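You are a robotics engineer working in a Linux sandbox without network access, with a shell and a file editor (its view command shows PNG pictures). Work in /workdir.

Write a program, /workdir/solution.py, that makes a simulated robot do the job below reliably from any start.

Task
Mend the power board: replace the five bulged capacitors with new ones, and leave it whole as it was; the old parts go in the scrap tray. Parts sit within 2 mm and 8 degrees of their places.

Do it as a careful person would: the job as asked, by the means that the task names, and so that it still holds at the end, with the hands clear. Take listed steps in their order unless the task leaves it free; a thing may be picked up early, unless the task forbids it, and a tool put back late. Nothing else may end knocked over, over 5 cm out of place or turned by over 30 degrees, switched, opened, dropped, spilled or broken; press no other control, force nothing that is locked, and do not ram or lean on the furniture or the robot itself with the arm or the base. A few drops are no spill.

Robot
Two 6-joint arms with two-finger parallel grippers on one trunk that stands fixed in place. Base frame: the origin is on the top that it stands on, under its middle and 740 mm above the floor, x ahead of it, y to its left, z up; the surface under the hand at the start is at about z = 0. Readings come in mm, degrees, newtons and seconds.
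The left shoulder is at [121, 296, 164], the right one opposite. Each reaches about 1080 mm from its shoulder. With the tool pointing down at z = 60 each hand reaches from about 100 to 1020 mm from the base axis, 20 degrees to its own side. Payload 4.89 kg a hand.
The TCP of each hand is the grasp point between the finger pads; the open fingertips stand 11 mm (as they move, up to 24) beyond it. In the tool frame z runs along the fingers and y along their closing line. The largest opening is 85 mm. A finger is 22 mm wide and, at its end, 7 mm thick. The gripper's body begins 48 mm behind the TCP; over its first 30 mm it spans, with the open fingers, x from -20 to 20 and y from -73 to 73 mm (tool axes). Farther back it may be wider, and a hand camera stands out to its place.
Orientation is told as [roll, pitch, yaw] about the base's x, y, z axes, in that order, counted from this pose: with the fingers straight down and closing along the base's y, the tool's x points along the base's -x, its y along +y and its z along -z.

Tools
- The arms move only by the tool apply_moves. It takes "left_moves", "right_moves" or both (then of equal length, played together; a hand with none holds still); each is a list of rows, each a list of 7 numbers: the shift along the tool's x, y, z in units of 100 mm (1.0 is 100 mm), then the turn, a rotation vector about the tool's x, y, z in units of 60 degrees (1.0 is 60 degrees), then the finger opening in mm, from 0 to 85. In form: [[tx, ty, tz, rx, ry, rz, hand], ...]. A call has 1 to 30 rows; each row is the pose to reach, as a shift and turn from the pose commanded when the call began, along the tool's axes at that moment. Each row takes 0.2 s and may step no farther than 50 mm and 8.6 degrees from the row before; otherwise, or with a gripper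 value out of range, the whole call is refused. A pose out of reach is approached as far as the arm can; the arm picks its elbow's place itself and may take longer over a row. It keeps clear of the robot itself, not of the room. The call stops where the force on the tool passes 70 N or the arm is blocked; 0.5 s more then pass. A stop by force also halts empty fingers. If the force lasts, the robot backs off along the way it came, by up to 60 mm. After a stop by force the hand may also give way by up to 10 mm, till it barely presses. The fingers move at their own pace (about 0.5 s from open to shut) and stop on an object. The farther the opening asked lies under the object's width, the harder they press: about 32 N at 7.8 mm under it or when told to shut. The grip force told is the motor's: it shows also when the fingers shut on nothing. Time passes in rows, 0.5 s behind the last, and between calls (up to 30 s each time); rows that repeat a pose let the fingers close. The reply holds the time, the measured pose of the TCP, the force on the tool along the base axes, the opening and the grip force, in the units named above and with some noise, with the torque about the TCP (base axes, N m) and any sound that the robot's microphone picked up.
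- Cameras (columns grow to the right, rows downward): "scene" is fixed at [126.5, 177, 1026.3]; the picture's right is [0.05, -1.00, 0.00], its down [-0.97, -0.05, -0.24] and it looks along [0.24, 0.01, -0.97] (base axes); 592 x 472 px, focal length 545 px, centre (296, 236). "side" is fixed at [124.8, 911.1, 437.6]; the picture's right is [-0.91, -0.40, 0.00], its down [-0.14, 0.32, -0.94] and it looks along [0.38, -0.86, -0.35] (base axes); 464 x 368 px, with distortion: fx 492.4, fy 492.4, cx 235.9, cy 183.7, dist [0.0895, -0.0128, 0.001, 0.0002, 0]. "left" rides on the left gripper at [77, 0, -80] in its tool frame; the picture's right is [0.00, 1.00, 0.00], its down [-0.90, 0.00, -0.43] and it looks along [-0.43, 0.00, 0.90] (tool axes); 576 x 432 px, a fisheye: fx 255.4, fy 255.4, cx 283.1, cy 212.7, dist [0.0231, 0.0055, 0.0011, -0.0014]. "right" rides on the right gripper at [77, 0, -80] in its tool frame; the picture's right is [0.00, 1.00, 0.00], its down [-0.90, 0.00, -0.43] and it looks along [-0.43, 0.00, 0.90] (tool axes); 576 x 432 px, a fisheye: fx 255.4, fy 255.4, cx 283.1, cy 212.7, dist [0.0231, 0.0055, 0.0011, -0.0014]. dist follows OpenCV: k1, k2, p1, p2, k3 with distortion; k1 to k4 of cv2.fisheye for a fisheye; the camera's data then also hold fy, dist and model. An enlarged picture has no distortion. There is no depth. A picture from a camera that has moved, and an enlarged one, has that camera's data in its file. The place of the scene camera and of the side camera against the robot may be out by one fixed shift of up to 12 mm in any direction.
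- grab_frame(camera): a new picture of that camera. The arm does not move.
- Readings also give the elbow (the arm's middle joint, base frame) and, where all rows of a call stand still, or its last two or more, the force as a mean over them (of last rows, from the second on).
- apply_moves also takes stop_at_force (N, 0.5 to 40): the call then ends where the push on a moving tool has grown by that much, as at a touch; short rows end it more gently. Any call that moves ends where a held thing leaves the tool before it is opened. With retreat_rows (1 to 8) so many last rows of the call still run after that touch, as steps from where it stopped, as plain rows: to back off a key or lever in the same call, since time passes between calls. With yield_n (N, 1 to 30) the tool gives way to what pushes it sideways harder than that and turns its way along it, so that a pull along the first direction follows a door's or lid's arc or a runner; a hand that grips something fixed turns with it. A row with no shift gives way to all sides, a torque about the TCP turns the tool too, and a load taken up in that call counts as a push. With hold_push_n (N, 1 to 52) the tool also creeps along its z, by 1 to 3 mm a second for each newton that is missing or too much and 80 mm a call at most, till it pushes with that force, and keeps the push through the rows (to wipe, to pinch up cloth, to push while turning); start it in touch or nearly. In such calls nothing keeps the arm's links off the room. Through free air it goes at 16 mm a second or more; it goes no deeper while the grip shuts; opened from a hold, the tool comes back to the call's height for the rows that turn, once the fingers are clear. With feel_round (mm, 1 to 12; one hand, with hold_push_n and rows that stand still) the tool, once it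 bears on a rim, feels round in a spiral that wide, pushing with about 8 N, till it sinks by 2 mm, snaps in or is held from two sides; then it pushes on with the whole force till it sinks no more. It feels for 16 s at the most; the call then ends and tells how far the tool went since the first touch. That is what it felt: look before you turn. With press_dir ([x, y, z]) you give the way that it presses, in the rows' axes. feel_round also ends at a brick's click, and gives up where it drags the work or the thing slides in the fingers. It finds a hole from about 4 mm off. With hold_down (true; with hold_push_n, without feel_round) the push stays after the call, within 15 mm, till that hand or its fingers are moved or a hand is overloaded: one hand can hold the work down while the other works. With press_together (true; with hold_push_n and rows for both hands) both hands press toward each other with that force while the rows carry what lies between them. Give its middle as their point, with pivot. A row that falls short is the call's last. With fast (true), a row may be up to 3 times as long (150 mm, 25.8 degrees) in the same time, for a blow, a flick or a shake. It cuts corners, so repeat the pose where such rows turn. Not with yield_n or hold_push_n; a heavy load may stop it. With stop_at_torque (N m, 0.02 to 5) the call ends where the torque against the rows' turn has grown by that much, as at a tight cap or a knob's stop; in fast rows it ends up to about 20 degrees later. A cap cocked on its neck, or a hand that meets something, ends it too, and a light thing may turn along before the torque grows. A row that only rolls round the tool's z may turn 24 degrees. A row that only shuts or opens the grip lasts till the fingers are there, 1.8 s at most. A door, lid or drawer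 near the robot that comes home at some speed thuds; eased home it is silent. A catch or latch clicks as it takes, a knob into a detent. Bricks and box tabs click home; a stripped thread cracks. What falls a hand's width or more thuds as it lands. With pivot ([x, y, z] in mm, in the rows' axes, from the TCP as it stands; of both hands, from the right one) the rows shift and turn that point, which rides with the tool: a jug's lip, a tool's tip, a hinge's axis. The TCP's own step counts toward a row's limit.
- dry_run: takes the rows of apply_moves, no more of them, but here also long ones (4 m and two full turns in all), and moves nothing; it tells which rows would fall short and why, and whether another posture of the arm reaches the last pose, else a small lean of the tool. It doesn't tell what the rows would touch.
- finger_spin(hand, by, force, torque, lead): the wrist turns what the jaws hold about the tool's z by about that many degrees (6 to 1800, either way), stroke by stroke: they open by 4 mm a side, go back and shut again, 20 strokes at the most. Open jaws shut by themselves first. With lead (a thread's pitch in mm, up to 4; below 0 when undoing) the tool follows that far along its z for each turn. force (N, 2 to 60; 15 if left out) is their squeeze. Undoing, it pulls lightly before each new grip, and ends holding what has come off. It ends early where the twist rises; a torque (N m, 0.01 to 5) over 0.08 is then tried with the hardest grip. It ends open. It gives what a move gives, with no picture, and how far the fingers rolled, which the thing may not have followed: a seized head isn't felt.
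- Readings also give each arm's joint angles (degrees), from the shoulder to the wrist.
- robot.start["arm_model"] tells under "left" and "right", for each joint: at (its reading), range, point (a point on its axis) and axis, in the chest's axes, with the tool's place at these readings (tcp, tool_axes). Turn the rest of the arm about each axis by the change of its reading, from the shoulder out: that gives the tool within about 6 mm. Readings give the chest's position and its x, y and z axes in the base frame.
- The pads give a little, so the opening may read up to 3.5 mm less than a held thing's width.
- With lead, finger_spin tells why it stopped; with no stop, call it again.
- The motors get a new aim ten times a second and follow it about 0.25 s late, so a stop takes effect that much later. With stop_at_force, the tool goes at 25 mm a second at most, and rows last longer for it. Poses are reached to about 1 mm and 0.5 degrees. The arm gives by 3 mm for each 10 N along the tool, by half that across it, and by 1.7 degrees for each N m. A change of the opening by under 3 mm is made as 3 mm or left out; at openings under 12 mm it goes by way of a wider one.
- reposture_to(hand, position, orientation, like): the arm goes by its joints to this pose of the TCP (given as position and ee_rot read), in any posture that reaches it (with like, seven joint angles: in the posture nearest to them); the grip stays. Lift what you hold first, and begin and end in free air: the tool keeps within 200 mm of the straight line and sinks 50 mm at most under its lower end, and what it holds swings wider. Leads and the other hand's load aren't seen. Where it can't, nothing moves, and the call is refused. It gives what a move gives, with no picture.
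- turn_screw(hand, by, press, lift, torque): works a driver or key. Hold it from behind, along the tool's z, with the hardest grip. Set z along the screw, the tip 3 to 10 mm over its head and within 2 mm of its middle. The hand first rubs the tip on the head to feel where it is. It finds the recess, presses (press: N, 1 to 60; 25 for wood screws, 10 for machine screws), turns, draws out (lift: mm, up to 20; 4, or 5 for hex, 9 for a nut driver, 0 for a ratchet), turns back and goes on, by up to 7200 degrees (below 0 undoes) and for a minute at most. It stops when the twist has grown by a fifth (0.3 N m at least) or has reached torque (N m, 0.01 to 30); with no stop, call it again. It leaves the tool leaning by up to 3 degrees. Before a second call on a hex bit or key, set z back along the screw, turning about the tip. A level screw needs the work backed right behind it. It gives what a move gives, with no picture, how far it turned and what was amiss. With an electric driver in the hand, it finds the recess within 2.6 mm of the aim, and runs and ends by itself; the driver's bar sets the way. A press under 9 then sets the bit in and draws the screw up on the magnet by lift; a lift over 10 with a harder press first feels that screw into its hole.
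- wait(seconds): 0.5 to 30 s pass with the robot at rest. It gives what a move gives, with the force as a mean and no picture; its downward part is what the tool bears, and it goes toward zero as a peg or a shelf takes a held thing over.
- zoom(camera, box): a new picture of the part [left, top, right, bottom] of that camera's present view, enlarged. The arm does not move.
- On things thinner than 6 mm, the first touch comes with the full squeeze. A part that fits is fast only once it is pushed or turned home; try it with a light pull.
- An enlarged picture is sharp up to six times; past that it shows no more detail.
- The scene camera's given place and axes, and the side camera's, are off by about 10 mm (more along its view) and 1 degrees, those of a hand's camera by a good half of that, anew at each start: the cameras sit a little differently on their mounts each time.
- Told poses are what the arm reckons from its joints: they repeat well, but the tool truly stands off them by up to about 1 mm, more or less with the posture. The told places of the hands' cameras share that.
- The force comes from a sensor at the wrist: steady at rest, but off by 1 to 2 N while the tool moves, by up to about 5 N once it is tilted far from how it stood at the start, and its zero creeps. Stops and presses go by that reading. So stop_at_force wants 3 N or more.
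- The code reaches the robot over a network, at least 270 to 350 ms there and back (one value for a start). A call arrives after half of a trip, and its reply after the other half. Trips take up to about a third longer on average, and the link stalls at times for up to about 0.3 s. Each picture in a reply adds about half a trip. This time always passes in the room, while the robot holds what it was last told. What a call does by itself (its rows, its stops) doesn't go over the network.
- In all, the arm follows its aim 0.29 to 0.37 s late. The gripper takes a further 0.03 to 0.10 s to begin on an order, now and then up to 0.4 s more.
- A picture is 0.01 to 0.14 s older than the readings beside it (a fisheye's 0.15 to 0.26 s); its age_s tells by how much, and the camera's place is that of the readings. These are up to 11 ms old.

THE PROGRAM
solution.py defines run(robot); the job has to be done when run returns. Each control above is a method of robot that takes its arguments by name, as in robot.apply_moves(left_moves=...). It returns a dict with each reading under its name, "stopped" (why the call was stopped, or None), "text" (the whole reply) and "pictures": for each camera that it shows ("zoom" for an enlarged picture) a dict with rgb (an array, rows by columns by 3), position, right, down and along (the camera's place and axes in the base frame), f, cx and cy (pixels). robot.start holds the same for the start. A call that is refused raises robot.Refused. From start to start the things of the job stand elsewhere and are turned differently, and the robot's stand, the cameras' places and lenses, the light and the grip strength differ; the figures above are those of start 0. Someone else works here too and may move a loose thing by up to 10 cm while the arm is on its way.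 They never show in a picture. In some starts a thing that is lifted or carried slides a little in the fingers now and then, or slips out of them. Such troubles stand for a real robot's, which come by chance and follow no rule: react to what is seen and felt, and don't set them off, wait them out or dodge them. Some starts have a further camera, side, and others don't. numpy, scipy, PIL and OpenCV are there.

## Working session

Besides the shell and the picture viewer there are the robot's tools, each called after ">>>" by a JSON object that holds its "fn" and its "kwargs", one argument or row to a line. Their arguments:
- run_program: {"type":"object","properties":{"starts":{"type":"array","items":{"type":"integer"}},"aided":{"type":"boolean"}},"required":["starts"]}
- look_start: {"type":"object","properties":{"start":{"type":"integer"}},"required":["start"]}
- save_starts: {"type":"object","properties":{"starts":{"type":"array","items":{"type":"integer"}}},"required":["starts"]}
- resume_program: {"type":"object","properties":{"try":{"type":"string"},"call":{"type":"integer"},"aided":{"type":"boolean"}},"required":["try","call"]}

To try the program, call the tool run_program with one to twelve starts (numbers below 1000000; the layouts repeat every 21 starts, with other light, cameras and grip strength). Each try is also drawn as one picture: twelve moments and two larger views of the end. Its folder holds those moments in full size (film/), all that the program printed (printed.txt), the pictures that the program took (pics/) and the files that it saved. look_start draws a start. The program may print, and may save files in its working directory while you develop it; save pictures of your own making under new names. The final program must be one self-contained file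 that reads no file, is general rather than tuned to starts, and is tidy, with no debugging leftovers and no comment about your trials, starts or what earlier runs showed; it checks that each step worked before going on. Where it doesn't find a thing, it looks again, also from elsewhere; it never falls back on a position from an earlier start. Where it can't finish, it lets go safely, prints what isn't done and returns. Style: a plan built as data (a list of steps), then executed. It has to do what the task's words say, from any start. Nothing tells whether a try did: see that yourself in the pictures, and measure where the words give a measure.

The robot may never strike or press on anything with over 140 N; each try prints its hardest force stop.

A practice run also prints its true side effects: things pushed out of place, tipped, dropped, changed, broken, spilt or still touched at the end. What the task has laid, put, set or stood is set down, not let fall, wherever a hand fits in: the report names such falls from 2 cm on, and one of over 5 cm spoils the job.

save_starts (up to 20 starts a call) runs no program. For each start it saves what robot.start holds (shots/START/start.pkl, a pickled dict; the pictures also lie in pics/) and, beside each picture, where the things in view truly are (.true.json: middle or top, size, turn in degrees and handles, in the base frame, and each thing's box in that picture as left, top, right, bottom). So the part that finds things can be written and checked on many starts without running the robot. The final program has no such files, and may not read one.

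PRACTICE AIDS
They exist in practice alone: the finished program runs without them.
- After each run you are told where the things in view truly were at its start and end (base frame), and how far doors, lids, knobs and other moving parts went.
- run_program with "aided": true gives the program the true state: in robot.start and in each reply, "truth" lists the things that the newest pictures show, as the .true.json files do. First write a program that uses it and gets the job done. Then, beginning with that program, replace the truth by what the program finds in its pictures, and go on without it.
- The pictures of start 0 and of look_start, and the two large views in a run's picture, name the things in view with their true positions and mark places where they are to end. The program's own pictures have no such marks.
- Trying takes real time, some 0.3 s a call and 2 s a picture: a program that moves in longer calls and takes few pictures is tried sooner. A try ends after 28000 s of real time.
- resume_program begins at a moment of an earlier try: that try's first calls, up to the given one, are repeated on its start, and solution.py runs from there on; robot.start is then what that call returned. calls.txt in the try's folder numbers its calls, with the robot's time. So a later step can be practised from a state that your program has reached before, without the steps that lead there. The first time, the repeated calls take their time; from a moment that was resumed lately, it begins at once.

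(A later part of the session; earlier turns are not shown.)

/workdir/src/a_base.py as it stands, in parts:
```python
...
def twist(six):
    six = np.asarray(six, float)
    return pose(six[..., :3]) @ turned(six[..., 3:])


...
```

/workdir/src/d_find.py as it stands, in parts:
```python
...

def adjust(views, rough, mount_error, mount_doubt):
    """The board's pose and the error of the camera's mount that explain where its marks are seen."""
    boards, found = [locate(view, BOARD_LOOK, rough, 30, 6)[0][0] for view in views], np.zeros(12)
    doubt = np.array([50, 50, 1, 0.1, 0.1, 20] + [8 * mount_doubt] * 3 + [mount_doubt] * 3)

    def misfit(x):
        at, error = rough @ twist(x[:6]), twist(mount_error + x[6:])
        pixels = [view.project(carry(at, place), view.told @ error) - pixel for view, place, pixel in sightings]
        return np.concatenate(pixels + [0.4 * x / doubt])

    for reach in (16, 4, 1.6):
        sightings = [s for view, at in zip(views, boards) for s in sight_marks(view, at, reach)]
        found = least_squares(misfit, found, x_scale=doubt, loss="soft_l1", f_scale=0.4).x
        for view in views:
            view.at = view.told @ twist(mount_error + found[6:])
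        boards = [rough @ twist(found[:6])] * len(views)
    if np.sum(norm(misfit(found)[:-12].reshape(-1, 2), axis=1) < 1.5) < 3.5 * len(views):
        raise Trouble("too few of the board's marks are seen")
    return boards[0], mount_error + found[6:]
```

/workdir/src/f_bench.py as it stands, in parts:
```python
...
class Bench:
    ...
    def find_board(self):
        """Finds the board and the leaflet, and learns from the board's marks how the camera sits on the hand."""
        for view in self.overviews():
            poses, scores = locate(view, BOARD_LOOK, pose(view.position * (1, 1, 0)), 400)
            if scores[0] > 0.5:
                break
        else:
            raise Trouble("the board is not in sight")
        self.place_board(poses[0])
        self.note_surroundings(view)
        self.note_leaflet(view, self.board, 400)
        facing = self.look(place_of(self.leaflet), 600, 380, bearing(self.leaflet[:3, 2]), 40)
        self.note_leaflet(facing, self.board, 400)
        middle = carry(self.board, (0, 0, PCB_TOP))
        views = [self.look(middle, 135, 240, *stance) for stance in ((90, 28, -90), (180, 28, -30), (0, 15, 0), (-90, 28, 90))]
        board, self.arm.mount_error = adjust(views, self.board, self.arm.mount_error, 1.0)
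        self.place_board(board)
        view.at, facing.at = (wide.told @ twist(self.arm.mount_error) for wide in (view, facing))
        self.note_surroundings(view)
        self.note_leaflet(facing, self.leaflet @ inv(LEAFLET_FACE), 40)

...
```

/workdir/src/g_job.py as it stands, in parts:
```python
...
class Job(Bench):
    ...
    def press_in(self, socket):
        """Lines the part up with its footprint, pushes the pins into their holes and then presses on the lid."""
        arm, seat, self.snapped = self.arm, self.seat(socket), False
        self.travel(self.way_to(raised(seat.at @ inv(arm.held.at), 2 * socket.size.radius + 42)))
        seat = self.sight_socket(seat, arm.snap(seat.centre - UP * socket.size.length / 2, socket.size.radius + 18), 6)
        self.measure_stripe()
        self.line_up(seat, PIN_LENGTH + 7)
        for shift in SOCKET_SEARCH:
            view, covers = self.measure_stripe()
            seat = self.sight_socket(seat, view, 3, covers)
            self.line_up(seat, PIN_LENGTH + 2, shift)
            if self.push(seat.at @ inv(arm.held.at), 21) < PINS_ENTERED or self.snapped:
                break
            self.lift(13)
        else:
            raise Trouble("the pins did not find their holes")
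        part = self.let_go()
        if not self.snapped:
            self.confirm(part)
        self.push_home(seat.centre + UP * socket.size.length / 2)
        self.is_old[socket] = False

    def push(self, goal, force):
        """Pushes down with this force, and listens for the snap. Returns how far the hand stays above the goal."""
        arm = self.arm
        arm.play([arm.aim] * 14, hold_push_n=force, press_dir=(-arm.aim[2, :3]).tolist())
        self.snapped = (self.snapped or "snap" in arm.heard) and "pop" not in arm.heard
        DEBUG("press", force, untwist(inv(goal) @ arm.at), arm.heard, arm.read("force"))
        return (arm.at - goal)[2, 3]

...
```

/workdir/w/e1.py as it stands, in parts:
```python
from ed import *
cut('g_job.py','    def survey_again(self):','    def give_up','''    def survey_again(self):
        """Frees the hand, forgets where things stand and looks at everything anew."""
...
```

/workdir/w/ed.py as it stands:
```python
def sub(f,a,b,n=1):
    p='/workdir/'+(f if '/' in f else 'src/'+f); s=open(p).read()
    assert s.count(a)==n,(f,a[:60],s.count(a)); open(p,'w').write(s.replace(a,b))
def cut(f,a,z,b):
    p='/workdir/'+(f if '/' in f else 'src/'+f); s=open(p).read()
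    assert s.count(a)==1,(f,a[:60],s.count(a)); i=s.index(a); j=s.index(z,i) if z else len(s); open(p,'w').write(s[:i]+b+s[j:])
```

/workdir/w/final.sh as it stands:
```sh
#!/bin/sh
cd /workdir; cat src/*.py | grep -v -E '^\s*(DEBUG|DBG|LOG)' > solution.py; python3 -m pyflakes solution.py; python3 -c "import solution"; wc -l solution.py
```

>>> {"fn": "run_program", "kwargs": {
  "starts": [24,29,30,35,22,41,46,47],
  "aided": true
}}

```text
start 24: the program ran to its end; ended at 878 s after 441 calls; force stops 0; side effects: none; picture: runs/031_start24/film.png
truly, at the start (base frame, mm): new capacitor middle [513.0, -23.0, 15.0], turned 0.0 degrees; new capacitor middle [288.0, 202.0, 22.0], turned -7.0 degrees; new capacitor middle [259.0, 121.0, 15.0], turned 142.0 degrees; new capacitor middle [238.0, 243.0, 15.0], turned 101.0 degrees; new capacitor middle [295.0, 282.0, 15.0], turned -4.0 degrees; bulged capacitor middle [382.0, 8.0, 35.0], turned -90.0 degrees; bulged capacitor middle [322.0, 8.0, 35.0], turned -90.0 degrees; bulged capacitor middle [390.0, -52.0, 30.0], turned -90.0 degrees; bulged capacitor middle [342.0, -52.0, 30.0], turned -90.0 degrees; bulged capacitor middle [312.0, -98.0, 30.0], turned -90.0 degrees; scrap top [350.0, -236.0, 8.0], turned -90.0 degrees; recap leaflet middle [625.0, -28.0, 133.0], turned -89.0 degrees; scrap tray middle [350.0, -236.0, 17.0], turned -90.0 degrees; power board middle [350.0, -14.0, 37.0], turned -90.0 degrees; recap kit mat middle [350.0, -14.0, 6.0], turned -90.0 degrees
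truly, at the end (base frame, mm): new capacitor middle [323.0, 9.0, 35.0], turned -90.0 degrees; new capacitor middle [383.0, 9.0, 35.0], turned -90.0 degrees; new capacitor middle [343.0, -51.0, 30.0], turned -90.0 degrees; new capacitor middle [391.0, -51.0, 30.0], turned -90.0 degrees; new capacitor middle [313.0, -97.0, 30.0], turned -90.0 degrees; bulged capacitor middle [324.0, -215.0, 23.0], turned -149.0 degrees; bulged capacitor middle [385.0, -234.0, 23.0], turned -120.0 degrees; bulged capacitor middle [348.0, -273.0, 19.0], turned -60.0 degrees; bulged capacitor middle [302.0, -275.0, 19.0], turned -180.0 degrees; bulged capacitor middle [291.0, -220.0, 19.0], turned -150.0 degrees; scrap top [351.0, -236.0, 8.0], turned -90.0 degrees; power board middle [351.0, -13.0, 37.0], turned -90.0 degrees; recap kit mat middle [351.0, -14.0, 6.0], turned -90.0 degrees; recap leaflet middle [625.0, -28.0, 133.0], turned -89.0 degrees; scrap tray middle [351.0, -236.0, 17.0], turned -90.0 degrees
All five capacitors are replaced.
END clock 877.5 cpu 80 calls 441 pics 98

start 29: the program ran to its end; ended at 849 s after 439 calls; force stops 0; side effects: none; picture: runs/031_start29/film.png
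truly, at the start (base frame, mm): new capacitor middle [427.0, 236.0, 19.0], turned -23.0 degrees; new capacitor middle [398.0, 411.0, 23.0], turned 106.0 degrees; new capacitor middle [135.0, 265.0, 11.0], turned 118.0 degrees; new capacitor middle [232.0, 454.0, 11.0], turned -68.0 degrees; new capacitor middle [186.0, 298.0, 15.0], turned 32.0 degrees; bulged capacitor middle [332.0, 108.0, 35.0], turned -90.0 degrees; bulged capacitor middle [272.0, 108.0, 35.0], turned -90.0 degrees; bulged capacitor middle [340.0, 48.0, 30.0], turned -90.0 degrees; bulged capacitor middle [292.0, 48.0, 30.0], turned -90.0 degrees; bulged capacitor middle [262.0, 2.0, 30.0], turned -90.0 degrees; scrap top [300.0, -136.0, 8.0], turned -90.0 degrees; recap leaflet middle [573.0, 71.0, 133.0], turned -90.0 degrees; power board middle [300.0, 86.0, 37.0], turned -90.0 degrees; recap kit mat middle [300.0, 86.0, 6.0], turned -90.0 degrees; microfibre cloth middle [285.0, 562.0, 15.0], its own corners [[369.0, 530.0, 9.0], [307.0, 585.0, 1.0], [165.0, 610.0, 1.0], [307.0, 459.0, 1.0]], 26% lying open; scrap tray middle [300.0, -136.0, 17.0], turned -90.0 degrees
truly, at the end (base frame, mm): new capacitor middle [273.0, 109.0, 35.0], turned -90.0 degrees; new capacitor middle [333.0, 109.0, 35.0], turned -90.0 degrees; new capacitor middle [341.0, 49.0, 30.0], turned -90.0 degrees; new capacitor middle [263.0, 3.0, 30.0], turned -90.0 degrees; new capacitor middle [293.0, 49.0, 30.0], turned -90.0 degrees; bulged capacitor middle [290.0, -161.0, 23.0], turned 59.0 degrees; bulged capacitor middle [307.0, -109.0, 23.0], turned 90.0 degrees; bulged capacitor middle [349.0, -159.0, 19.0], turned 30.0 degrees; bulged capacitor middle [250.0, -122.0, 19.0], turned -90.0 degrees; bulged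 capacitor middle [240.0, -174.0, 19.0], turned -60.0 degrees; scrap top [300.0, -135.0, 8.0], turned -90.0 degrees; power board middle [301.0, 87.0, 37.0], turned -90.0 degrees; recap kit mat middle [300.0, 87.0, 6.0], turned -90.0 degrees; recap leaflet middle [573.0, 71.0, 133.0], turned -90.0 degrees; scrap tray middle [300.0, -135.0, 17.0], turned -90.0 degrees
fit a new C2: the part slipped out of the fingers
All five capacitors are replaced.
END clock 849.2 cpu 82 calls 439 pics 97

start 30: the program ran to its end; ended at 831 s after 435 calls; force stops 0; side effects: none; picture: runs/031_start30/film.png
truly, at the start (base frame, mm): new capacitor middle [452.0, 142.0, 19.0], turned 83.0 degrees; new capacitor middle [179.0, 321.0, 15.0], turned -59.0 degrees; new capacitor middle [190.0, 196.0, 11.0], turned 72.0 degrees; new capacitor middle [218.0, 320.0, 15.0], turned -38.0 degrees; new capacitor middle [310.0, 298.0, 22.0], turned -89.0 degrees; bulged capacitor middle [382.0, 58.0, 35.0], turned -90.0 degrees; bulged capacitor middle [322.0, 58.0, 35.0], turned -90.0 degrees; bulged capacitor middle [390.0, -2.0, 30.0], turned -90.0 degrees; bulged capacitor middle [342.0, -2.0, 30.0], turned -90.0 degrees; bulged capacitor middle [312.0, -48.0, 30.0], turned -90.0 degrees; scrap top [350.0, -186.0, 8.0], turned -90.0 degrees; recap leaflet middle [639.0, 60.0, 133.0], turned -90.0 degrees; microfibre cloth middle [335.0, 512.0, 15.0], its own corners [[419.0, 480.0, 9.0], [357.0, 535.0, 1.0], [215.0, 560.0, 1.0], [357.0, 409.0, 1.0]], 26% lying open; power board middle [350.0, 36.0, 37.0], turned -90.0 degrees; recap kit mat middle [350.0, 36.0, 6.0], turned -90.0 degrees; scrap tray middle [350.0, -186.0, 17.0], turned -90.0 degrees
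truly, at the end (base frame, mm): new capacitor middle [383.0, 59.0, 35.0], turned -90.0 degrees; new capacitor middle [323.0, 59.0, 35.0], turned -90.0 degrees; new capacitor middle [391.0, -1.0, 30.0], turned -90.0 degrees; new capacitor middle [313.0, -47.0, 30.0], turned -90.0 degrees; new capacitor middle [343.0, -1.0, 30.0], turned -90.0 degrees; bulged capacitor middle [342.0, -175.0, 23.0], turned 60.0 degrees; bulged capacitor middle [372.0, -207.0, 23.0], turned -90.0 degrees; bulged capacitor middle [372.0, -149.0, 19.0], turned -120.0 degrees; bulged capacitor middle [313.0, -222.0, 19.0], turned -60.0 degrees; bulged capacitor middle [290.0, -148.0, 19.0], turned -120.0 degrees; scrap top [351.0, -185.0, 8.0], turned -90.0 degrees; power board middle [351.0, 37.0, 37.0], turned -90.0 degrees; recap kit mat middle [351.0, 37.0, 6.0], turned -90.0 degrees; scrap tray middle [351.0, -185.0, 17.0], turned -90.0 degrees; recap leaflet middle [639.0, 60.0, 133.0], turned -90.0 degrees
All five capacitors are replaced.
END clock 830.8 cpu 79 calls 435 pics 96

start 35: the program ran to its end; ended at 865 s after 452 calls; force stops 0; side effects: none; picture: runs/031_start35/film.png
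truly, at the start (base frame, mm): new capacitor middle [374.0, 193.0, 19.0], turned -63.0 degrees; new capacitor middle [314.0, 330.0, 15.0], turned 179.0 degrees; new capacitor middle [516.0, 252.0, 11.0], turned -86.0 degrees; new capacitor middle [284.0, 328.0, 11.0], turned -179.0 degrees; new capacitor middle [246.0, 214.0, 15.0], turned 91.0 degrees; bulged capacitor middle [382.0, 8.0, 35.0], turned -90.0 degrees; bulged capacitor middle [322.0, 8.0, 35.0], turned -90.0 degrees; bulged capacitor middle [390.0, -52.0, 30.0], turned -90.0 degrees; bulged capacitor middle [342.0, -52.0, 30.0], turned -90.0 degrees; bulged capacitor middle [312.0, -98.0, 30.0], turned -90.0 degrees; scrap top [350.0, -236.0, 8.0], turned -90.0 degrees; recap leaflet middle [634.0, -19.0, 133.0], turned -90.0 degrees; power board middle [350.0, -14.0, 37.0], turned -90.0 degrees; scrap tray middle [350.0, -236.0, 17.0], turned -90.0 degrees; recap kit mat middle [350.0, -14.0, 6.0], turned -90.0 degrees; microfibre cloth middle [335.0, 462.0, 15.0], its own corners [[419.0, 430.0, 9.0], [357.0, 485.0, 1.0], [215.0, 510.0, 1.0], [357.0, 359.0, 1.0]], 26% lying open
truly, at the end (base frame, mm): new capacitor middle [383.0, 9.0, 35.0], turned -90.0 degrees; new capacitor middle [323.0, 9.0, 35.0], turned -90.0 degrees; new capacitor middle [343.0, -51.0, 30.0], turned -90.0 degrees; new capacitor middle [313.0, -97.0, 30.0], turned -90.0 degrees; new capacitor middle [391.0, -51.0, 30.0], turned -90.0 degrees; bulged capacitor middle [352.0, -218.0, 23.0], turned -89.0 degrees; bulged capacitor middle [400.0, -221.0, 23.0], turned 180.0 degrees; bulged capacitor middle [290.0, -213.0, 19.0], turned -150.0 degrees; bulged capacitor middle [300.0, -274.0, 19.0], turned 121.0 degrees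; bulged capacitor middle [401.0, -272.0, 19.0], turned -120.0 degrees; scrap top [351.0, -236.0, 8.0], turned -90.0 degrees; power board middle [351.0, -13.0, 37.0], turned -90.0 degrees; recap kit mat middle [351.0, -14.0, 6.0], turned -90.0 degrees; recap leaflet middle [634.0, -19.0, 133.0], turned -90.0 degrees; scrap tray middle [351.0, -236.0, 17.0], turned -90.0 degrees
All five capacitors are replaced.
END clock 864.4 cpu 77 calls 452 pics 100

start 22: the program ran to its end; ended at 1077 s after 587 calls; force stops 0; side effects: none; picture: runs/031_start22/film.png
truly, at the start (base frame, mm): new capacitor middle [514.0, 155.0, 15.0], turned 55.0 degrees; new capacitor middle [482.0, 290.0, 19.0], turned -89.0 degrees; new capacitor middle [419.0, 190.0, 18.0], turned 180.0 degrees; new capacitor middle [259.0, 207.0, 15.0], turned 92.0 degrees; new capacitor middle [347.0, 247.0, 24.0], turned 0.0 degrees; bulged capacitor middle [382.0, 8.0, 35.0], turned -90.0 degrees; bulged capacitor middle [322.0, 8.0, 35.0], turned -90.0 degrees; bulged capacitor middle [390.0, -52.0, 30.0], turned -90.0 degrees; bulged capacitor middle [342.0, -52.0, 30.0], turned -90.0 degrees; bulged capacitor middle [312.0, -98.0, 30.0], turned -90.0 degrees; scrap top [350.0, -236.0, 8.0], turned -90.0 degrees; recap leaflet middle [634.0, 2.0, 133.0], turned -92.0 degrees; microfibre cloth middle [335.0, 462.0, 15.0], its own corners [[419.0, 430.0, 9.0], [357.0, 485.0, 1.0], [215.0, 510.0, 1.0], [357.0, 359.0, 1.0]], 26% lying open; scrap tray middle [350.0, -236.0, 17.0], turned -90.0 degrees; power board middle [350.0, -14.0, 37.0], turned -90.0 degrees; recap kit mat middle [350.0, -14.0, 6.0], turned -90.0 degrees
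truly, at the end (base frame, mm): new capacitor middle [323.0, 9.0, 35.0], turned -90.0 degrees; new capacitor middle [383.0, 9.0, 35.0], turned -90.0 degrees; new capacitor middle [343.0, -51.0, 30.0], turned -90.0 degrees; new capacitor middle [313.0, -97.0, 30.0], turned -90.0 degrees; new capacitor middle [391.0, -51.0, 30.0], turned -90.0 degrees; bulged capacitor middle [399.0, -272.0, 23.0], turned -179.0 degrees; bulged capacitor middle [361.0, -235.0, 23.0], turned -150.0 degrees; bulged capacitor middle [412.0, -211.0, 19.0], turned -90.0 degrees; bulged capacitor middle [298.0, -211.0, 19.0], turned -150.0 degrees; bulged capacitor middle [301.0, -276.0, 19.0], turned -60.0 degrees; scrap top [350.0, -236.0, 8.0], turned -90.0 degrees; power board middle [351.0, -13.0, 37.0], turned -90.0 degrees; recap kit mat middle [351.0, -14.0, 6.0], turned -90.0 degrees; recap leaflet middle [634.0, 2.0, 133.0], turned -92.0 degrees; scrap tray middle [350.0, -236.0, 17.0], turned -90.0 degrees
Not every old part could be made out in the tray, but none lies elsewhere.
fit a new C4: a part is not where it was
fit a new C4: a part is not where it was
fit a new C5: a part is not where it was
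All five capacitors are replaced.
END clock 1076.8 cpu 97 calls 587 pics 137

start 41: the program ran to its end; ended at 869 s after 452 calls; force stops 0; side effects: none; picture: runs/031_start41/film.png
truly, at the start (base frame, mm): new capacitor middle [463.0, 261.0, 19.0], turned 87.0 degrees; new capacitor middle [440.0, 384.0, 19.0], turned 77.0 degrees; new capacitor middle [251.0, 273.0, 15.0], turned 142.0 degrees; new capacitor middle [251.0, 384.0, 15.0], turned -117.0 degrees; new capacitor middle [289.0, 447.0, 11.0], turned 89.0 degrees; bulged capacitor middle [382.0, 108.0, 35.0], turned -90.0 degrees; bulged capacitor middle [322.0, 108.0, 35.0], turned -90.0 degrees; bulged capacitor middle [390.0, 48.0, 30.0], turned -90.0 degrees; bulged capacitor middle [342.0, 48.0, 30.0], turned -90.0 degrees; bulged capacitor middle [312.0, 2.0, 30.0], turned -90.0 degrees; scrap top [350.0, -136.0, 8.0], turned -90.0 degrees; microfibre cloth middle [335.0, 562.0, 15.0], its own corners [[419.0, 530.0, 9.0], [357.0, 585.0, 1.0], [215.0, 610.0, 1.0], [357.0, 459.0, 1.0]], 26% lying open; power board middle [350.0, 86.0, 37.0], turned -90.0 degrees; recap kit mat middle [350.0, 86.0, 6.0], turned -90.0 degrees; recap leaflet middle [615.0, 105.0, 133.0], turned -89.0 degrees; scrap tray middle [350.0, -136.0, 17.0], turned -90.0 degrees
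truly, at the end (base frame, mm): new capacitor middle [323.0, 109.0, 35.0], turned -90.0 degrees; new capacitor middle [383.0, 109.0, 35.0], turned -90.0 degrees; new capacitor middle [391.0, 49.0, 30.0], turned -90.0 degrees; new capacitor middle [343.0, 49.0, 30.0], turned -90.0 degrees; new capacitor middle [313.0, 3.0, 30.0], turned -90.0 degrees; bulged capacitor middle [329.0, -136.0, 23.0], turned 29.0 degrees; bulged capacitor middle [370.0, -149.0, 23.0], turned -121.0 degrees; bulged capacitor middle [372.0, -99.0, 19.0], turned -120.0 degrees; bulged capacitor middle [274.0, -170.0, 19.0], turned -53.0 degrees; bulged capacitor middle [301.0, -97.0, 19.0], turned -120.0 degrees; scrap top [351.0, -135.0, 8.0], turned -90.0 degrees; power board middle [351.0, 87.0, 37.0], turned -90.0 degrees; recap kit mat middle [351.0, 87.0, 6.0], turned -90.0 degrees; scrap tray middle [351.0, -135.0, 17.0], turned -90.0 degrees; recap leaflet middle [615.0, 105.0, 133.0], turned -89.0 degrees
All five capacitors are replaced.
END clock 868.6 cpu 82 calls 452 pics 101

start 46: the program ran to its end; ended at 790 s after 414 calls; force stops 0; side effects: none; picture: runs/031_start46/film.png
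truly, at the start (base frame, mm): new capacitor middle [399.0, 15.0, 19.0], turned -175.0 degrees; new capacitor middle [151.0, 240.0, 23.0], turned 171.0 degrees; new capacitor middle [341.0, 298.0, 15.0], turned 122.0 degrees; new capacitor middle [299.0, 382.0, 15.0], turned 125.0 degrees; new capacitor middle [279.0, 442.0, 11.0], turned -35.0 degrees; bulged capacitor middle [332.0, 108.0, 35.0], turned -90.0 degrees; bulged capacitor middle [272.0, 108.0, 35.0], turned -90.0 degrees; bulged capacitor middle [340.0, 48.0, 30.0], turned -90.0 degrees; bulged capacitor middle [292.0, 48.0, 30.0], turned -90.0 degrees; bulged capacitor middle [262.0, 2.0, 30.0], turned -90.0 degrees; scrap top [300.0, -136.0, 8.0], turned -90.0 degrees; recap leaflet middle [563.0, 54.0, 133.0], turned -91.0 degrees; power board middle [300.0, 86.0, 37.0], turned -90.0 degrees; microfibre cloth middle [285.0, 562.0, 15.0], its own corners [[369.0, 530.0, 9.0], [307.0, 585.0, 1.0], [165.0, 610.0, 1.0], [307.0, 459.0, 1.0]], 26% lying open; recap kit mat middle [300.0, 86.0, 6.0], turned -90.0 degrees; scrap tray middle [300.0, -136.0, 17.0], turned -90.0 degrees
truly, at the end (base frame, mm): new capacitor middle [273.0, 109.0, 35.0], turned -90.0 degrees; new capacitor middle [333.0, 109.0, 35.0], turned -90.0 degrees; new capacitor middle [341.0, 49.0, 30.0], turned -90.0 degrees; new capacitor middle [263.0, 3.0, 30.0], turned -90.0 degrees; new capacitor middle [293.0, 49.0, 30.0], turned -90.0 degrees; bulged capacitor middle [288.0, -158.0, 23.0], turned 179.0 degrees; bulged capacitor middle [349.0, -161.0, 23.0], turned 30.0 degrees; bulged capacitor middle [312.0, -99.0, 19.0], turned -120.0 degrees; bulged capacitor middle [261.0, -103.0, 19.0], turned -120.0 degrees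; bulged capacitor middle [239.0, -172.0, 19.0], turned -60.0 degrees; scrap top [300.0, -136.0, 8.0], turned -90.0 degrees; power board middle [301.0, 87.0, 37.0], turned -90.0 degrees; recap kit mat middle [300.0, 87.0, 6.0], turned -90.0 degrees; recap leaflet middle [563.0, 54.0, 133.0], turned -91.0 degrees; scrap tray middle [300.0, -136.0, 17.0], turned -90.0 degrees
All five capacitors are replaced.
END clock 789.5 cpu 81 calls 414 pics 94

start 47: the program ran to its end; ended at 884 s after 470 calls; force stops 0; side effects: none; picture: runs/031_start47/film.png
truly, at the start (base frame, mm): new capacitor middle [462.0, 247.0, 19.0], turned 74.0 degrees; new capacitor middle [251.0, 224.0, 19.0], turned -21.0 degrees; new capacitor middle [508.0, 308.0, 11.0], turned 112.0 degrees; new capacitor middle [235.0, 431.0, 11.0], turned -22.0 degrees; new capacitor middle [264.0, 344.0, 20.0], turned 170.0 degrees; bulged capacitor middle [382.0, 108.0, 35.0], turned -90.0 degrees; bulged capacitor middle [322.0, 108.0, 35.0], turned -90.0 degrees; bulged capacitor middle [390.0, 48.0, 30.0], turned -90.0 degrees; bulged capacitor middle [342.0, 48.0, 30.0], turned -90.0 degrees; bulged capacitor middle [312.0, 2.0, 30.0], turned -90.0 degrees; scrap top [350.0, -136.0, 8.0], turned -90.0 degrees; recap leaflet middle [627.0, 45.0, 133.0], turned -92.0 degrees; microfibre cloth middle [335.0, 562.0, 15.0], its own corners [[419.0, 530.0, 9.0], [357.0, 585.0, 1.0], [215.0, 610.0, 1.0], [356.0, 459.0, 1.0]], 26% lying open; power board middle [350.0, 86.0, 37.0], turned -90.0 degrees; scrap tray middle [350.0, -136.0, 17.0], turned -90.0 degrees; recap kit mat middle [350.0, 86.0, 6.0], turned -90.0 degrees
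truly, at the end (base frame, mm): new capacitor middle [323.0, 109.0, 35.0], turned -90.0 degrees; new capacitor middle [383.0, 109.0, 35.0], turned -90.0 degrees; new capacitor middle [343.0, 49.0, 30.0], turned -90.0 degrees; new capacitor middle [313.0, 3.0, 30.0], turned -90.0 degrees; new capacitor middle [391.0, 49.0, 30.0], turned -90.0 degrees; bulged capacitor middle [399.0, -157.0, 23.0], turned 60.0 degrees; bulged capacitor middle [362.0, -114.0, 23.0], turned 89.0 degrees; bulged capacitor middle [336.0, -172.0, 19.0], turned -60.0 degrees; bulged capacitor middle [397.0, -94.0, 19.0], turned -120.0 degrees; bulged capacitor middle [290.0, -111.0, 19.0], turned -150.0 degrees; scrap top [351.0, -135.0, 8.0], turned -90.0 degrees; power board middle [351.0, 87.0, 37.0], turned -90.0 degrees; recap kit mat middle [350.0, 87.0, 6.0], turned -90.0 degrees; scrap tray middle [351.0, -135.0, 17.0], turned -90.0 degrees; recap leaflet middle [627.0, 45.0, 133.0], turned -92.0 degrees
All five capacitors are replaced.
END clock 883.7 cpu 88 calls 470 pics 110
```

```bash
cd /workdir; for d in runs/031_*; do echo == $d; grep -E "PRINT|press 21" $d/log.txt | cut -c1-150; done
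```

```text
== runs/031_start22
[  348 c195 p50] PRINT Not every old part could be made out in the tray, but none lies elsewhere.
[  445 c240 p60] press 21 [ 0.47 -0.06  0.72 -0.04  0.16  0.01] heard: snap [-4.9, -1.0, 20.6]
[  554 c295 p71] press 21 [ 0.24  0.21  0.83  0.07  0.25 -0.12] heard: snap [-5.0, -1.5, 20.6]
[  676 c352 p80] press 21 [-0.59  0.13  0.99 -0.21 -0.26 -0.1 ] heard: snap [-3.0, -3.9, 20.3]
[  751 c393 p87] PRINT fit a new C4: a part is not where it was
[  797 c421 p94] PRINT fit a new C4: a part is not where it was
[  916 c494 p116] press 21 [-0.61  0.02  1.29 -0.02 -0.25  0.22] heard: snap [-4.2, -2.9, 20.0]
[  960 c520 p120] PRINT fit a new C5: a part is not where it was
[ 1045 c563 p131] press 21 [-0.65 -0.06  1.24 -0.08 -0.18 -0.05] heard: snap [-4.8, -3.2, 20.7]
[ 1077 c587 p136] PRINT All five capacitors are replaced.
[ 1077 c587 p136] PRINT END clock 1076.80 cpu 97 calls 587 pics 137
== runs/031_start24
[  389 c200 p49] press 21 [ 0.02  0.14  0.67 -0.01  0.38 -0.08] heard: snap [-4.2, -1.1, 20.9]
[  505 c256 p60] press 21 [ 0.73  0.31 -3.29  0.11 -0.11 -0.22]  [-4.3, -5.2, 20.3]
[  513 c260 p61] press 21 [0.32 0.21 0.89 0.08 0.08 0.24] heard: snap [-6.2, -2.4, 20.6]
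[  604 c301 p69] press 21 [-0.46  0.29  1.01 -0.1  -0.22  0.04] heard: snap [-2.9, -3.1, 20.8]
[  723 c357 p80] press 21 [-0.55 -0.18  0.8  -0.05  0.16  0.11] heard: snap [-2.9, -2.1, 11.5]
[  835 c413 p91] press 21 [-0.6  -0.06 -3.5   0.12  0.18  0.09]  [-4.5, -3.4, 19.6]
[  843 c417 p92] press 21 [-0.48 -0.05  0.57 -0.08 -0.29  0.05] heard: snap [-2.8, -3.3, 22.7]
[  878 c441 p97] PRINT All five capacitors are replaced.
[  878 c441 p97] PRINT END clock 877.50 cpu 80 calls 441 pics 98
== runs/031_start29
[  353 c181 p45] press 21 [ 0.19  0.3   1.24 -0.06  0.13 -0.18] heard: snap [-3.9, -5.4, 21.4]
[  390 c201 p47] PRINT fit a new C2: the part slipped out of the fingers
[  471 c243 p58] press 21 [ 0.39  0.36  1.17  0.3   0.07 -0.15] heard: snap [-5.0, -3.4, 20.4]
[  588 c301 p69] press 21 [-0.36  0.03  1.24 -0.07 -0.17 -0.16] heard: snap [-4.3, -4.2, 18.3]
[  695 c357 p80] press 21 [ 0.09  0.23  1.03  0.11 -0.18  0.13] heard: snap [-1.5, -6.3, 21.0]
[  815 c415 p91] press 21 [-0.67  0.19  1.03 -0.01 -0.37 -0.2 ] heard: snap [-4.5, -4.8, 19.4]
[  849 c439 p96] PRINT All five capacitors are replaced.
[  849 c439 p96] PRINT END clock 849.20 cpu 82 calls 439 pics 97
== runs/031_start30
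[  390 c205 p49] press 21 [ 0.21  0.13  0.94 -0.26  0.02  0.03] heard: snap [-1.8, -4.5, 20.7]
[  504 c262 p60] press 21 [ 0.44  0.17 -3.3   0.19  0.18 -0.08]  [-3.2, -3.5, 20.5]
[  512 c266 p61] press 21 [ 0.23  0.07  1.07  0.09  0.03 -0.08] heard: snap [-4.7, -3.4, 21.1]
[  596 c307 p69] press 21 [-0.93 -0.06  0.79  0.09  0.12 -0.22] heard: snap [-4.7, -4.2, 20.0]
[  671 c347 p77] press 21 [-0.39  0.33 -3.21  0.17  0.04 -0.03]  [-4.8, -3.0, 20.6]
[  678 c351 p78] press 21 [-0.35  0.06  0.66  0.13  0.02  0.11] heard: snap [-1.8, -4.6, 19.8]
[  790 c407 p89] press 21 [-0.72  0.31 -3.73  0.14  0.02  0.14]  [-4.4, -3.0, 20.3]
[  798 c411 p90] press 21 [-0.08  0.33  0.61  0.1  -0.05 -0.09] heard: snap [-1.2, -3.9, 22.3]
[  831 c435 p95] PRINT All five capacitors are replaced.
[  831 c435 p95] PRINT END clock 830.80 cpu 79 calls 435 pics 96
== runs/031_start35
[  376 c202 p49] press 21 [0.53 0.01 0.67 0.   0.28 0.12] heard: snap [-3.9, -4.2, 19.1]
[  515 c272 p63] press 21 [ 0.31  0.17  0.74 -0.02 -0.06 -0.14] heard: snap [-3.0, -4.8, 22.9]
[  603 c313 p71] press 21 [-0.29  0.18  0.85  0.18 -0.26  0.08] heard: snap [-4.8, -4.5, 22.3]
[  714 c368 p82] press 21 [-0.32 -0.03  0.41  0.02  0.01  0.23] heard: snap [-3.3, -3.5, 20.2]
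[  823 c424 p93] press 21 [-0.46  0.09 -4.    0.27 -0.14  0.15]  [-4.6, -3.5, 20.6]
[  831 c428 p94] press 21 [-0.42  0.2   0.33  0.19  0.27  0.02] heard: snap [-4.7, -3.5, 20.9]
[  864 c452 p99] PRINT All five capacitors are replaced.
[  864 c452 p99] PRINT END clock 864.40 cpu 77 calls 452 pics 100
== runs/031_start41
[  400 c212 p53] press 21 [ 0.4   0.35 -3.42  0.29  0.06 -0.18]  [-3.6, -4.6, 20.3]
[  408 c216 p54] press 21 [0.12 0.4  0.86 0.02 0.01 0.07] heard: snap [-3.8, -4.5, 20.3]
[  518 c271 p65] press 21 [ 0.16 -0.    0.61 -0.14  0.2   0.21] heard: snap [-1.9, -4.4, 20.1]
[  614 c317 p73] press 21 [-0.43  0.23  0.86 -0.23 -0.24 -0.16] heard: snap [-1.7, -2.3, 10.7]
[  729 c373 p84] press 21 [-0.79  0.22  0.89  0.01  0.28  0.04] heard: snap [-3.6, -4.5, 21.1]
[  835 c428 p95] press 21 [-0.3   0.25  0.58  0.14 -0.12 -0.06] heard: snap [-4.3, -5.0, 21.7]
[  869 c452 p100] PRINT All five capacitors are replaced.
[  869 c452 p100] PRINT END clock 868.60 cpu 82 calls 452 pics 101
== runs/031_start46
[  365 c197 p50] press 21 [ 0.59 -0.23  0.69  0.13  0.15  0.13] heard: snap [-3.3, -5.6, 21.8]
[  453 c239 p58] press 21 [ 0.44  0.19  0.79  0.01  0.13 -0.07] heard: snap [-2.8, -4.8, 20.9]
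[  532 c279 p66] press 21 [-0.63  0.19  0.67  0.12  0.07  0.11] heard: snap [-1.2, -5.7, 20.8]
[  653 c335 p77] press 21 [-0.52  0.05  0.77 -0.01  0.15 -0.02] heard: snap [-3.1, -4.2, 20.7]
[  757 c390 p88] press 21 [-0.29 -0.06  0.9   0.06  0.    0.21] heard: snap [-3.9, -4.4, 19.5]
[  790 c414 p93] PRINT All five capacitors are replaced.
[  790 c414 p93] PRINT END clock 789.50 cpu 81 calls 414 pics 94
== runs/031_start47
[  432 c238 p62] press 21 [ 0.32  0.38  0.85 -0.01  0.25  0.08] heard: snap [-3.7, -5.0, 21.8]
[  543 c293 p73] press 21 [ 0.75  0.04 -1.06 -0.06 -0.16 -0.15]  [-1.2, -1.7, 8.0]
[  621 c334 p82] press 21 [-0.42  0.1   0.66  0.1  -0.2  -0.02] heard: snap [-2.2, -4.2, 22.2]
[  732 c390 p93] press 21 [-0.39  0.34  0.79  0.27  0.07 -0.05] heard: snap [-3.5, -5.1, 21.2]
[  851 c446 p104] press 21 [-0.44 -0.02  0.57  0.07 -0.21  0.13] heard: snap [-3.7, -4.9, 19.0]
[  884 c470 p109] PRINT All five capacitors are replaced.
[  884 c470 p109] PRINT END clock 883.70 cpu 88 calls 470 pics 110
```

```bash
cd /workdir && awk '/STEP count/{f=1} /STEP fit a new C1/{f=0} /STEP fit a new C4/{f=1} /STEP check/{f=0} f' runs/031_start22/log.txt | grep -v -E "hover|socket|walls|leaflet|heard" | cut -c1-200
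```

```text
[  287 c159 p38] STEP count the old parts in the tray
[  292 c162 p39] spots [[ 394. -272.   15.] [ 358. -236.   15.] [ 417. -208.   15.]]
[  302 c171 p42] found <old large [ 399.5 -274.7   23.2] tilt 90.1 hd -89 sc 0.86> <old large [ 362.5 -237.9   23.5] tilt 89.8 hd -60 sc 0.79> <old small [ 415.3 -211.9   19.6] tilt 89.7 hd -1 sc 0.84
[  313 c174 p43] spots []
[  316 c177 p44] spots []
[  320 c180 p45] spots [[ 295. -281.   15.]]
[  332 c189 p48] found <old small [ 303.3 -275.1   19. ] tilt 90.6 hd 30 sc 0.84> [(0.27, 's'), (0.84, 's'), (0.55, 's')]
[  342 c192 p49] spots []
[  348 c195 p50] spots []
[  348 c195 p50] PRINT Not every old part could be made out in the tray, but none lies elsewhere.
[  693 c363 p81] STEP fit a new C4
[  693 c364 p81] take <new small [419.8 187.7  20.6] tilt 113.3 hd 89 sc 0.81> cost 56.94 opening 34.00 slant 3.29 lean 110.00 roll 0.00 refused 0
[  699 c366 p82] confirm <new small [420.4 188.6  20.7] tilt 112.1 hd 90 sc 0.84> [0.65 0.89 0.03] 1.31 1.00
[  704 c368 p82] grip 21.70 22.00 29.50 [-0.2, -0.3, 1.1]
[  707 c369 p82] draw False -0.30
[  709 c371 p82] set_down <new small [461.5 154.9  15.6] tilt 89.9 hd 91 sc 0.84> cost 3.05 body 18.90 fingers 4.57 slant 19.00
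[  712 c373 p83] held <new small [-1.2 -0.3 21.1] tilt 71.2 hd 179 sc 0.94> [-0.01 -0.27  0.33] 0.13 [0.94 0.96]
[  717 c375 p83] down [0.39 0.07 0.05] [-1.4, -0.1, 3.1]
[  720 c378 p84] confirm <new small [462.4 155.6  15.4] tilt 89.6 hd 90 sc 0.86> [ 0.38  0.62 -0.16] 0.44 1.00
[  720 c379 p84] take <new small [462.4 155.6  15.4] tilt 89.6 hd 90 sc 0.86> cost 41.07 opening 34.00 slant 34.56 lean 55.00 roll 0.00 refused 0
[  729 c381 p85] confirm <new small [462.  154.7  15.5] tilt 89.8 hd 90 sc 0.64> [-0.35 -0.89  0.07] 0.46 1.00
[  733 c383 p85] grip 21.70 22.00 29.60 [-0.2, -0.8, 0.8]
[  736 c384 p85] draw False -0.90
[  738 c386 p85] set_down <new small [419.  235.6  26.4] tilt 0.1 hd -55 sc 0.64> cost 19.07 body 18.91 fingers 5.25 slant 55.37
[  743 c388 p86] held <new small [-0.5 -0.3 22. ] tilt 124.9 hd 1 sc 0.47> [-0.29 -0.25 -0.09] 0.20 [0.47 0.48]
[  747 c390 p86] down [ 0.47  0.02 -0.75] [-1.9, 0.6, 2.7]
[  751 c393 p87] confirm <new small [419.3 235.4  25.9] tilt 1.0 hd -80 sc 0.52> [-0.14 -0.29  0.16] 0.75 1.00
[  751 c393 p87] PRINT fit a new C4: a part is not where it was
[  753 c394 p87] STEP fit a new C4
[  758 c397 p88] spots [[ 422.  242.   15.] [ 397. -193.   15.]]
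[  769 c406 p91] found <new small [419.5 235.1  26.7] tilt 179.7 hd -54 sc 1.03> [(1.03, 's')]
[  769 c407 p91] take <new small [419.5 235.1  26.7] tilt 179.7 hd -54 sc 1.03> cost 56.13 opening 34.00 slant 0.34 lean 180.00 roll -0.00 refused 0
[  774 c409 p92] confirm <new small [419.2 235.4  26.8] tilt 179.9 hd -36 sc 0.91> [-0.2   0.27  0.1 ] 0.21 1.00
[  779 c411 p92] grip 22.00 22.00 30.20 [-0.5, -0.1, 0.5]
[  782 c412 p92] draw False -0.70
[  784 c414 p92] set_down <new small [181.5 166.5  18.3] tilt 125.1 hd 150 sc 0.91> cost 40.06 body 9.93 fingers 5.95 slant 55.00
[  789 c416 p93] held <new small [-0.1 -0.2 17.6] tilt 0.2 hd 153 sc 0.79> [-0.16 -0.17  0.17] 0.06 [0.79 0.84]
[  791 c418 p93]   stopped: the force on the tool changed by as much as was asked; the commanded p
[  793 c418 p93] down [-0.08  0.18 -0.19] [-0.2, 0.2, 1.3]
[  797 c421 p94] confirm <new small [182.5 165.1  17.5] tilt 125.5 hd 151 sc 0.30> [ 1.05 -1.58 -0.63] 1.11 1.00
[  797 c421 p94] PRINT fit a new C4: a part is not where it was
[  825 c440 p100] adjust [350.9  -13.77   0.72   0.01   0.04 -90.45] [-1.01  1.04  1.13 -0.3   0.18  0.79] [7, 7, 9, 10]
[  830 c444 p102] holders [[-175.83   52.58    1.  ] [-175.61  -26.92    0.99] [-250.13   67.27    0.99] [-249.81  -61.67    0.98] [-249.73    2.88    0.97]]
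[  836 c447 p103] spots [[ 186.  163.   15.] [ 262.  206.   15.] [ 360. -205.   15.]]
[  846 c456 p106] found <new small [185.2 163.1  10.9] tilt 90.3 hd 148 sc 0.86> [(0.86, 's')]
[  857 c465 p109] found <new small [261.  204.6  15.6] tilt 90.5 hd -60 sc 0.94> [(0.94, 's')]
[  857 c465 p109] STEP fit a new C4
[  857 c466 p109] take <new small [185.2 163.1  11.1] tilt 90.3 hd 148 sc 0.86> cost 37.90 opening 34.00 slant 35.31 lean 55.00 roll -0.00 refused 0
[  863 c468 p110] confirm <new small [185.6 162.7  11.1] tilt 90.2 hd 148 sc 0.90> [ 0.39 -0.41  0.06] 0.45 1.00
[  868 c470 p110] grip 21.70 22.00 30.20 [-1.9, -0.3, 1.4]
[  871 c471 p110] draw False 0.20
[  873 c473 p110] set_down <new small [290.9 236.5  26.7] tilt 0.0 hd -54 sc 0.90> cost 20.20 body 15.72 fingers 4.79 slant 55.04
[  878 c475 p111] held <new small [ 0.7 -0.5 21.7] tilt 125.2 hd -0 sc 0.95> [ 0.28 -0.51 -0.37] 0.20 [0.95 0.93]
[  882 c477 p111] down [ 0.21 -0.3  -1.01] [-0.8, 0.1, 2.5]
[  886 c480 p112] confirm <new small [291.1 236.1  26.2] tilt 0.2 hd 84 sc 0.96> [-0.04 -0.07  0.47] 0.30 1.00
[  886 c481 p112] take <new small [291.1 236.1  26.2] tilt 0.2 hd 84 sc 0.96> cost 1.42 opening 34.00 slant 0.24 lean 0.00 roll -0.00 refused 0
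[  892 c483 p113] confirm <new small [291.5 235.8  26.5] tilt 0.3 hd -37 sc 0.96> [ 0.39 -0.3   0.32] 0.44 1.00
[  896 c485 p113] grip 21.70 22.00 29.60 [-0.4, -0.1, 0.5]
[  899 c486 p113] draw False -0.90
[  905 c490 p115] held <new small [-0.7 -0.6 18.7] tilt 179.6 hd -150 sc 0.93> [-0.26 -0.58  0.35] 0.08 [0.93 0.94]
[  910 c492 p116] held <new small [-0.7 -0.6 18.7] tilt 179.7 hd -151 sc 0.92> [-0.01  0.02 -0.03] 0.05 [0.92 0.91]
[  928 c500 p116] press 30 [ 0.58  1.02  0.81 -0.2   0.5  -0.1 ]  [-6.6, -2.3, 29.3]
[  934 c505 p117] seat C4 <new small [343.8 -52.   33.3] tilt 1.4 hd 175 sc 0.85> [-1.16  0.26 -0.41  0.13  1.44 -0.14] True
[  934 c505 p117] STEP fit a new C5
[  934 c506 p117] take <new small [261.  204.6  16. ] tilt 90.5 hd -60 sc 0.94> cost 59.90 opening 34.00 slant 20.48 lean 70.00 roll -0.00 refused 0
[  939 c508 p118] confirm <new small [261.1 204.7  15.4] tilt 90.4 hd -59 sc 0.85> [ 0.07  0.12 -0.64] 0.37 1.00
[  943 c510 p118] grip 21.70 22.00 29.90 [-0.5, 0.3, 0.4]
[  946 c511 p118] draw False -0.40
[  948 c513 p118] set_down <new small [182.5 227.6  11.9] tilt 90.1 hd -30 sc 0.85> cost 1.95 body 17.85 fingers 5.36 slant 20.00
[  952 c515 p119] held <new small [ 3.9 -0.5 22.5] tilt 109.8 hd -180 sc 0.88> [-0.33 -0.54  0.55] 0.10 [0.88 0.85]
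[  957 c517 p119] down [-0.82 -0.39 -0.88] [0.3, 0.1, 1.0]
[  960 c520 p120] confirm <new small [181.7 226.9  10.2] tilt 90.9 hd -31 sc 0.60> [ 0.05 -0.25 -0.84] 1.16 1.00
[  960 c520 p120] PRINT fit a new C5: a part is not where it was
[  963 c521 p120] STEP fit a new C5
[  966 c524 p121] spots [[ 182.  228.   15.] [ 386. -187.   15.]]
[  978 c533 p124] found <new small [182.1 227.5  10.7] tilt 90.1 hd -30 sc 0.86> [(0.86, 's')]
[  978 c534 p124] take <new small [182.1 227.5  11. ] tilt 90.1 hd -30 sc 0.86> cost 39.74 opening 34.00 slant 35.09 lean 55.00 roll -0.00 refused 0
[  984 c536 p125] confirm <new small [181.  228.8  10.6] tilt 90.3 hd -30 sc 0.79> [-1.03  1.31 -0.47] 0.26 1.00
[  989 c538 p125] grip 21.70 22.00 30.00 [0.3, 0.3, 0.4]
[  992 c539 p125] draw False -0.30
[  994 c541 p125] set_down <new small [404.5 161.5  26.7] tilt 0.0 hd -54 sc 0.79> cost 19.54 body 18.82 fingers 4.85 slant 55.39
[  999 c543 p126] held <new small [ 0.9 -0.6 21.3] tilt 124.5 hd 0 sc 0.95> [ 0.27 -0.56 -0.94] 0.18 [0.95 0.95]
[ 1004 c545 p126] down [-0.02  0.37 -0.84] [-3.2, -1.3, 3.5]
[ 1008 c548 p127] confirm <new small [404.7 161.8  26.1] tilt 0.2 hd -112 sc 0.93> [ 0.19 -0.1   0.26] 0.04 1.00
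[ 1008 c549 p127] take <new small [404.7 161.8  26.1] tilt 0.2 hd -112 sc 0.93> cost 6.32 opening 34.00 slant 0.18 lean 0.00 roll -0.00 refused 0
[ 1019 c552 p128] confirm <new small [403.8 161.6  26.3] tilt 0.5 hd -139 sc 0.96> [-0.89 -0.23  0.14] 0.31 1.00
[ 1024 c554 p128] grip 21.70 22.00 29.50 [-0.4, 0.5, 0.1]
[ 1027 c555 p128] draw False -0.40
[ 1034 c559 p130] held <new small [-0.6 -0.6 19.5] tilt 179.8 hd -53 sc 0.90> [-0.32 -0.6  -0.07] 0.23 [0.9 0.9]
[ 1038 c561 p131] held <new small [-0.6 -0.6 19.5] tilt 179.9 hd -65 sc 0.94> [ 0.03 -0.    0.01] 0.06 [0.94 0.94]
[ 1056 c569 p131] press 30 [-0.39  0.48  0.81 -0.2  -0.1  -0.  ]  [-3.5, -1.0, 27.9]
[ 1062 c574 p132] seat C5 <new small [313.8 -98.   33.3] tilt 1.5 hd 175 sc 0.91> [-1.51  0.47 -0.35  0.14  1.55 -0.2 ] True
```

```bash
cd /workdir/w && cat > t.py <<'EOF'
from ed import *
sub('g_job.py','inv(arm.held.at), 21) <','inv(arm.held.at), 25) <')
sub('g_job.py','[arm.aim] * 14, hold','[arm.aim] * 20, hold')
sub('d_find.py','def adjust(views, rough, mount_error, mount_doubt):','def adjust(views, rough):')
sub('d_find.py','doubt = np.array([50, 50, 1, 0.1, 0.1, 20] + [8 * mount_doubt] * 3 + [mount_doubt] * 3)','doubt = np.array([50, 50, 1, 0.1, 0.1, 20] + [8, 8, 8, 1, 1, 1])')
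sub('d_find.py','twist(mount_error + x[6:])','twist(x[6:])')
sub('d_find.py','twist(mount_error + found[6:])','twist(found[6:])')
sub('d_find.py','return boards[0], mount_error + found[6:]','return boards[0], found[6:]')
sub('f_bench.py','adjust(views, self.board, self.arm.mount_error, 1.0)','adjust(views, self.board)')
EOF
python3 t.py; cd ..; sh w/final.sh; awk 'length>120{print FILENAME": "FNR": "length": "$0}' src/*.py | grep -v -E "DEBUG|LOG"
```

```text
1630 solution.py
src/a_base.py: 198: 121:         aside = np.hypot(self.gap[tuple(np.moveaxis(nearest.round().astype(int), -1, 0))], norm(cell - nearest, axis=-1))
src/e_parts.py: 42: 121:             runs.append((np.linspace(radius - 2.3, radius - 1, 4)[:, None] * side + half * UP, side, X - side * side[0]))
src/e_parts.py: 84: 122:         return misses[6], np.hstack([(misses[:6] - misses[6]).T / 0.01, np.kron(np.eye(len(views))[k], across)]), strength
src/e_parts.py: 93: 144:     return replace(part, at=placed(found[:6]), score=np.mean([measure(k, 0.4 if len(views) > 1 else 0.2)[2].mean() for k in range(len(views))]))
src/f_bench.py: 26: 125:         return Part(socket.size, old, self.board @ flat(socket.x, socket.y, socket.stripe, PCB_TOP + socket.size.length / 2))
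src/f_bench.py: 111: 127:         views = [self.look(middle, 135, 240, *stance) for stance in ((90, 28, -90), (180, 28, -30), (0, 15, 0), (-90, 28, 90))]
src/g_job.py: 91: 129:             cost = cost + 6 - gap + slant / 20 + shortfall(35, slant) / 4 + 15 * abs(poses[:, 2, 1]) + self.arm.effort(poses) / 5
src/g_job.py: 94: 127:             keep = cheapest(np.where((slant < 60) & (abs(poses[:, 2, 1]) < 0.6) & self.arm.reaches(poses), cost, np.inf), 2500)
src/g_job.py: 98: 122:             cost += (np.where((room < 0.8) | (nudge < -5), np.inf, 0) + 4 * shortfall(room, 3) + 6 * shortfall(nudge, 2.5)
src/g_job.py: 126: 147:         if arm.play(arm.line(arm.aim, backed_off(grasp, self.HOVER - 5)) + arm.line(backed_off(grasp, self.HOVER - 5), grasp, 5), stop_at_force=7):
src/g_job.py: 147: 126:         if seen.score < max(0.6 * unhidden, 0.3) or norm(seen.centre - part.centre) > 5 or between(seen.axis, part.axis) > 12:
src/g_job.py: 210: 131:         space = np.minimum(distance(solids, hull).min(1) / 12, distance(self.bodies(self.loose, None), hull, False).min(1) / clear)
src/g_job.py: 215: 121:         cost += np.where((body < 2) | (fingers < 0.5), np.inf, 0) + 1.5 * shortfall(body, 10) + 2 * shortfall(fingers, 5)
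python3.13: No module named pyflakes
```

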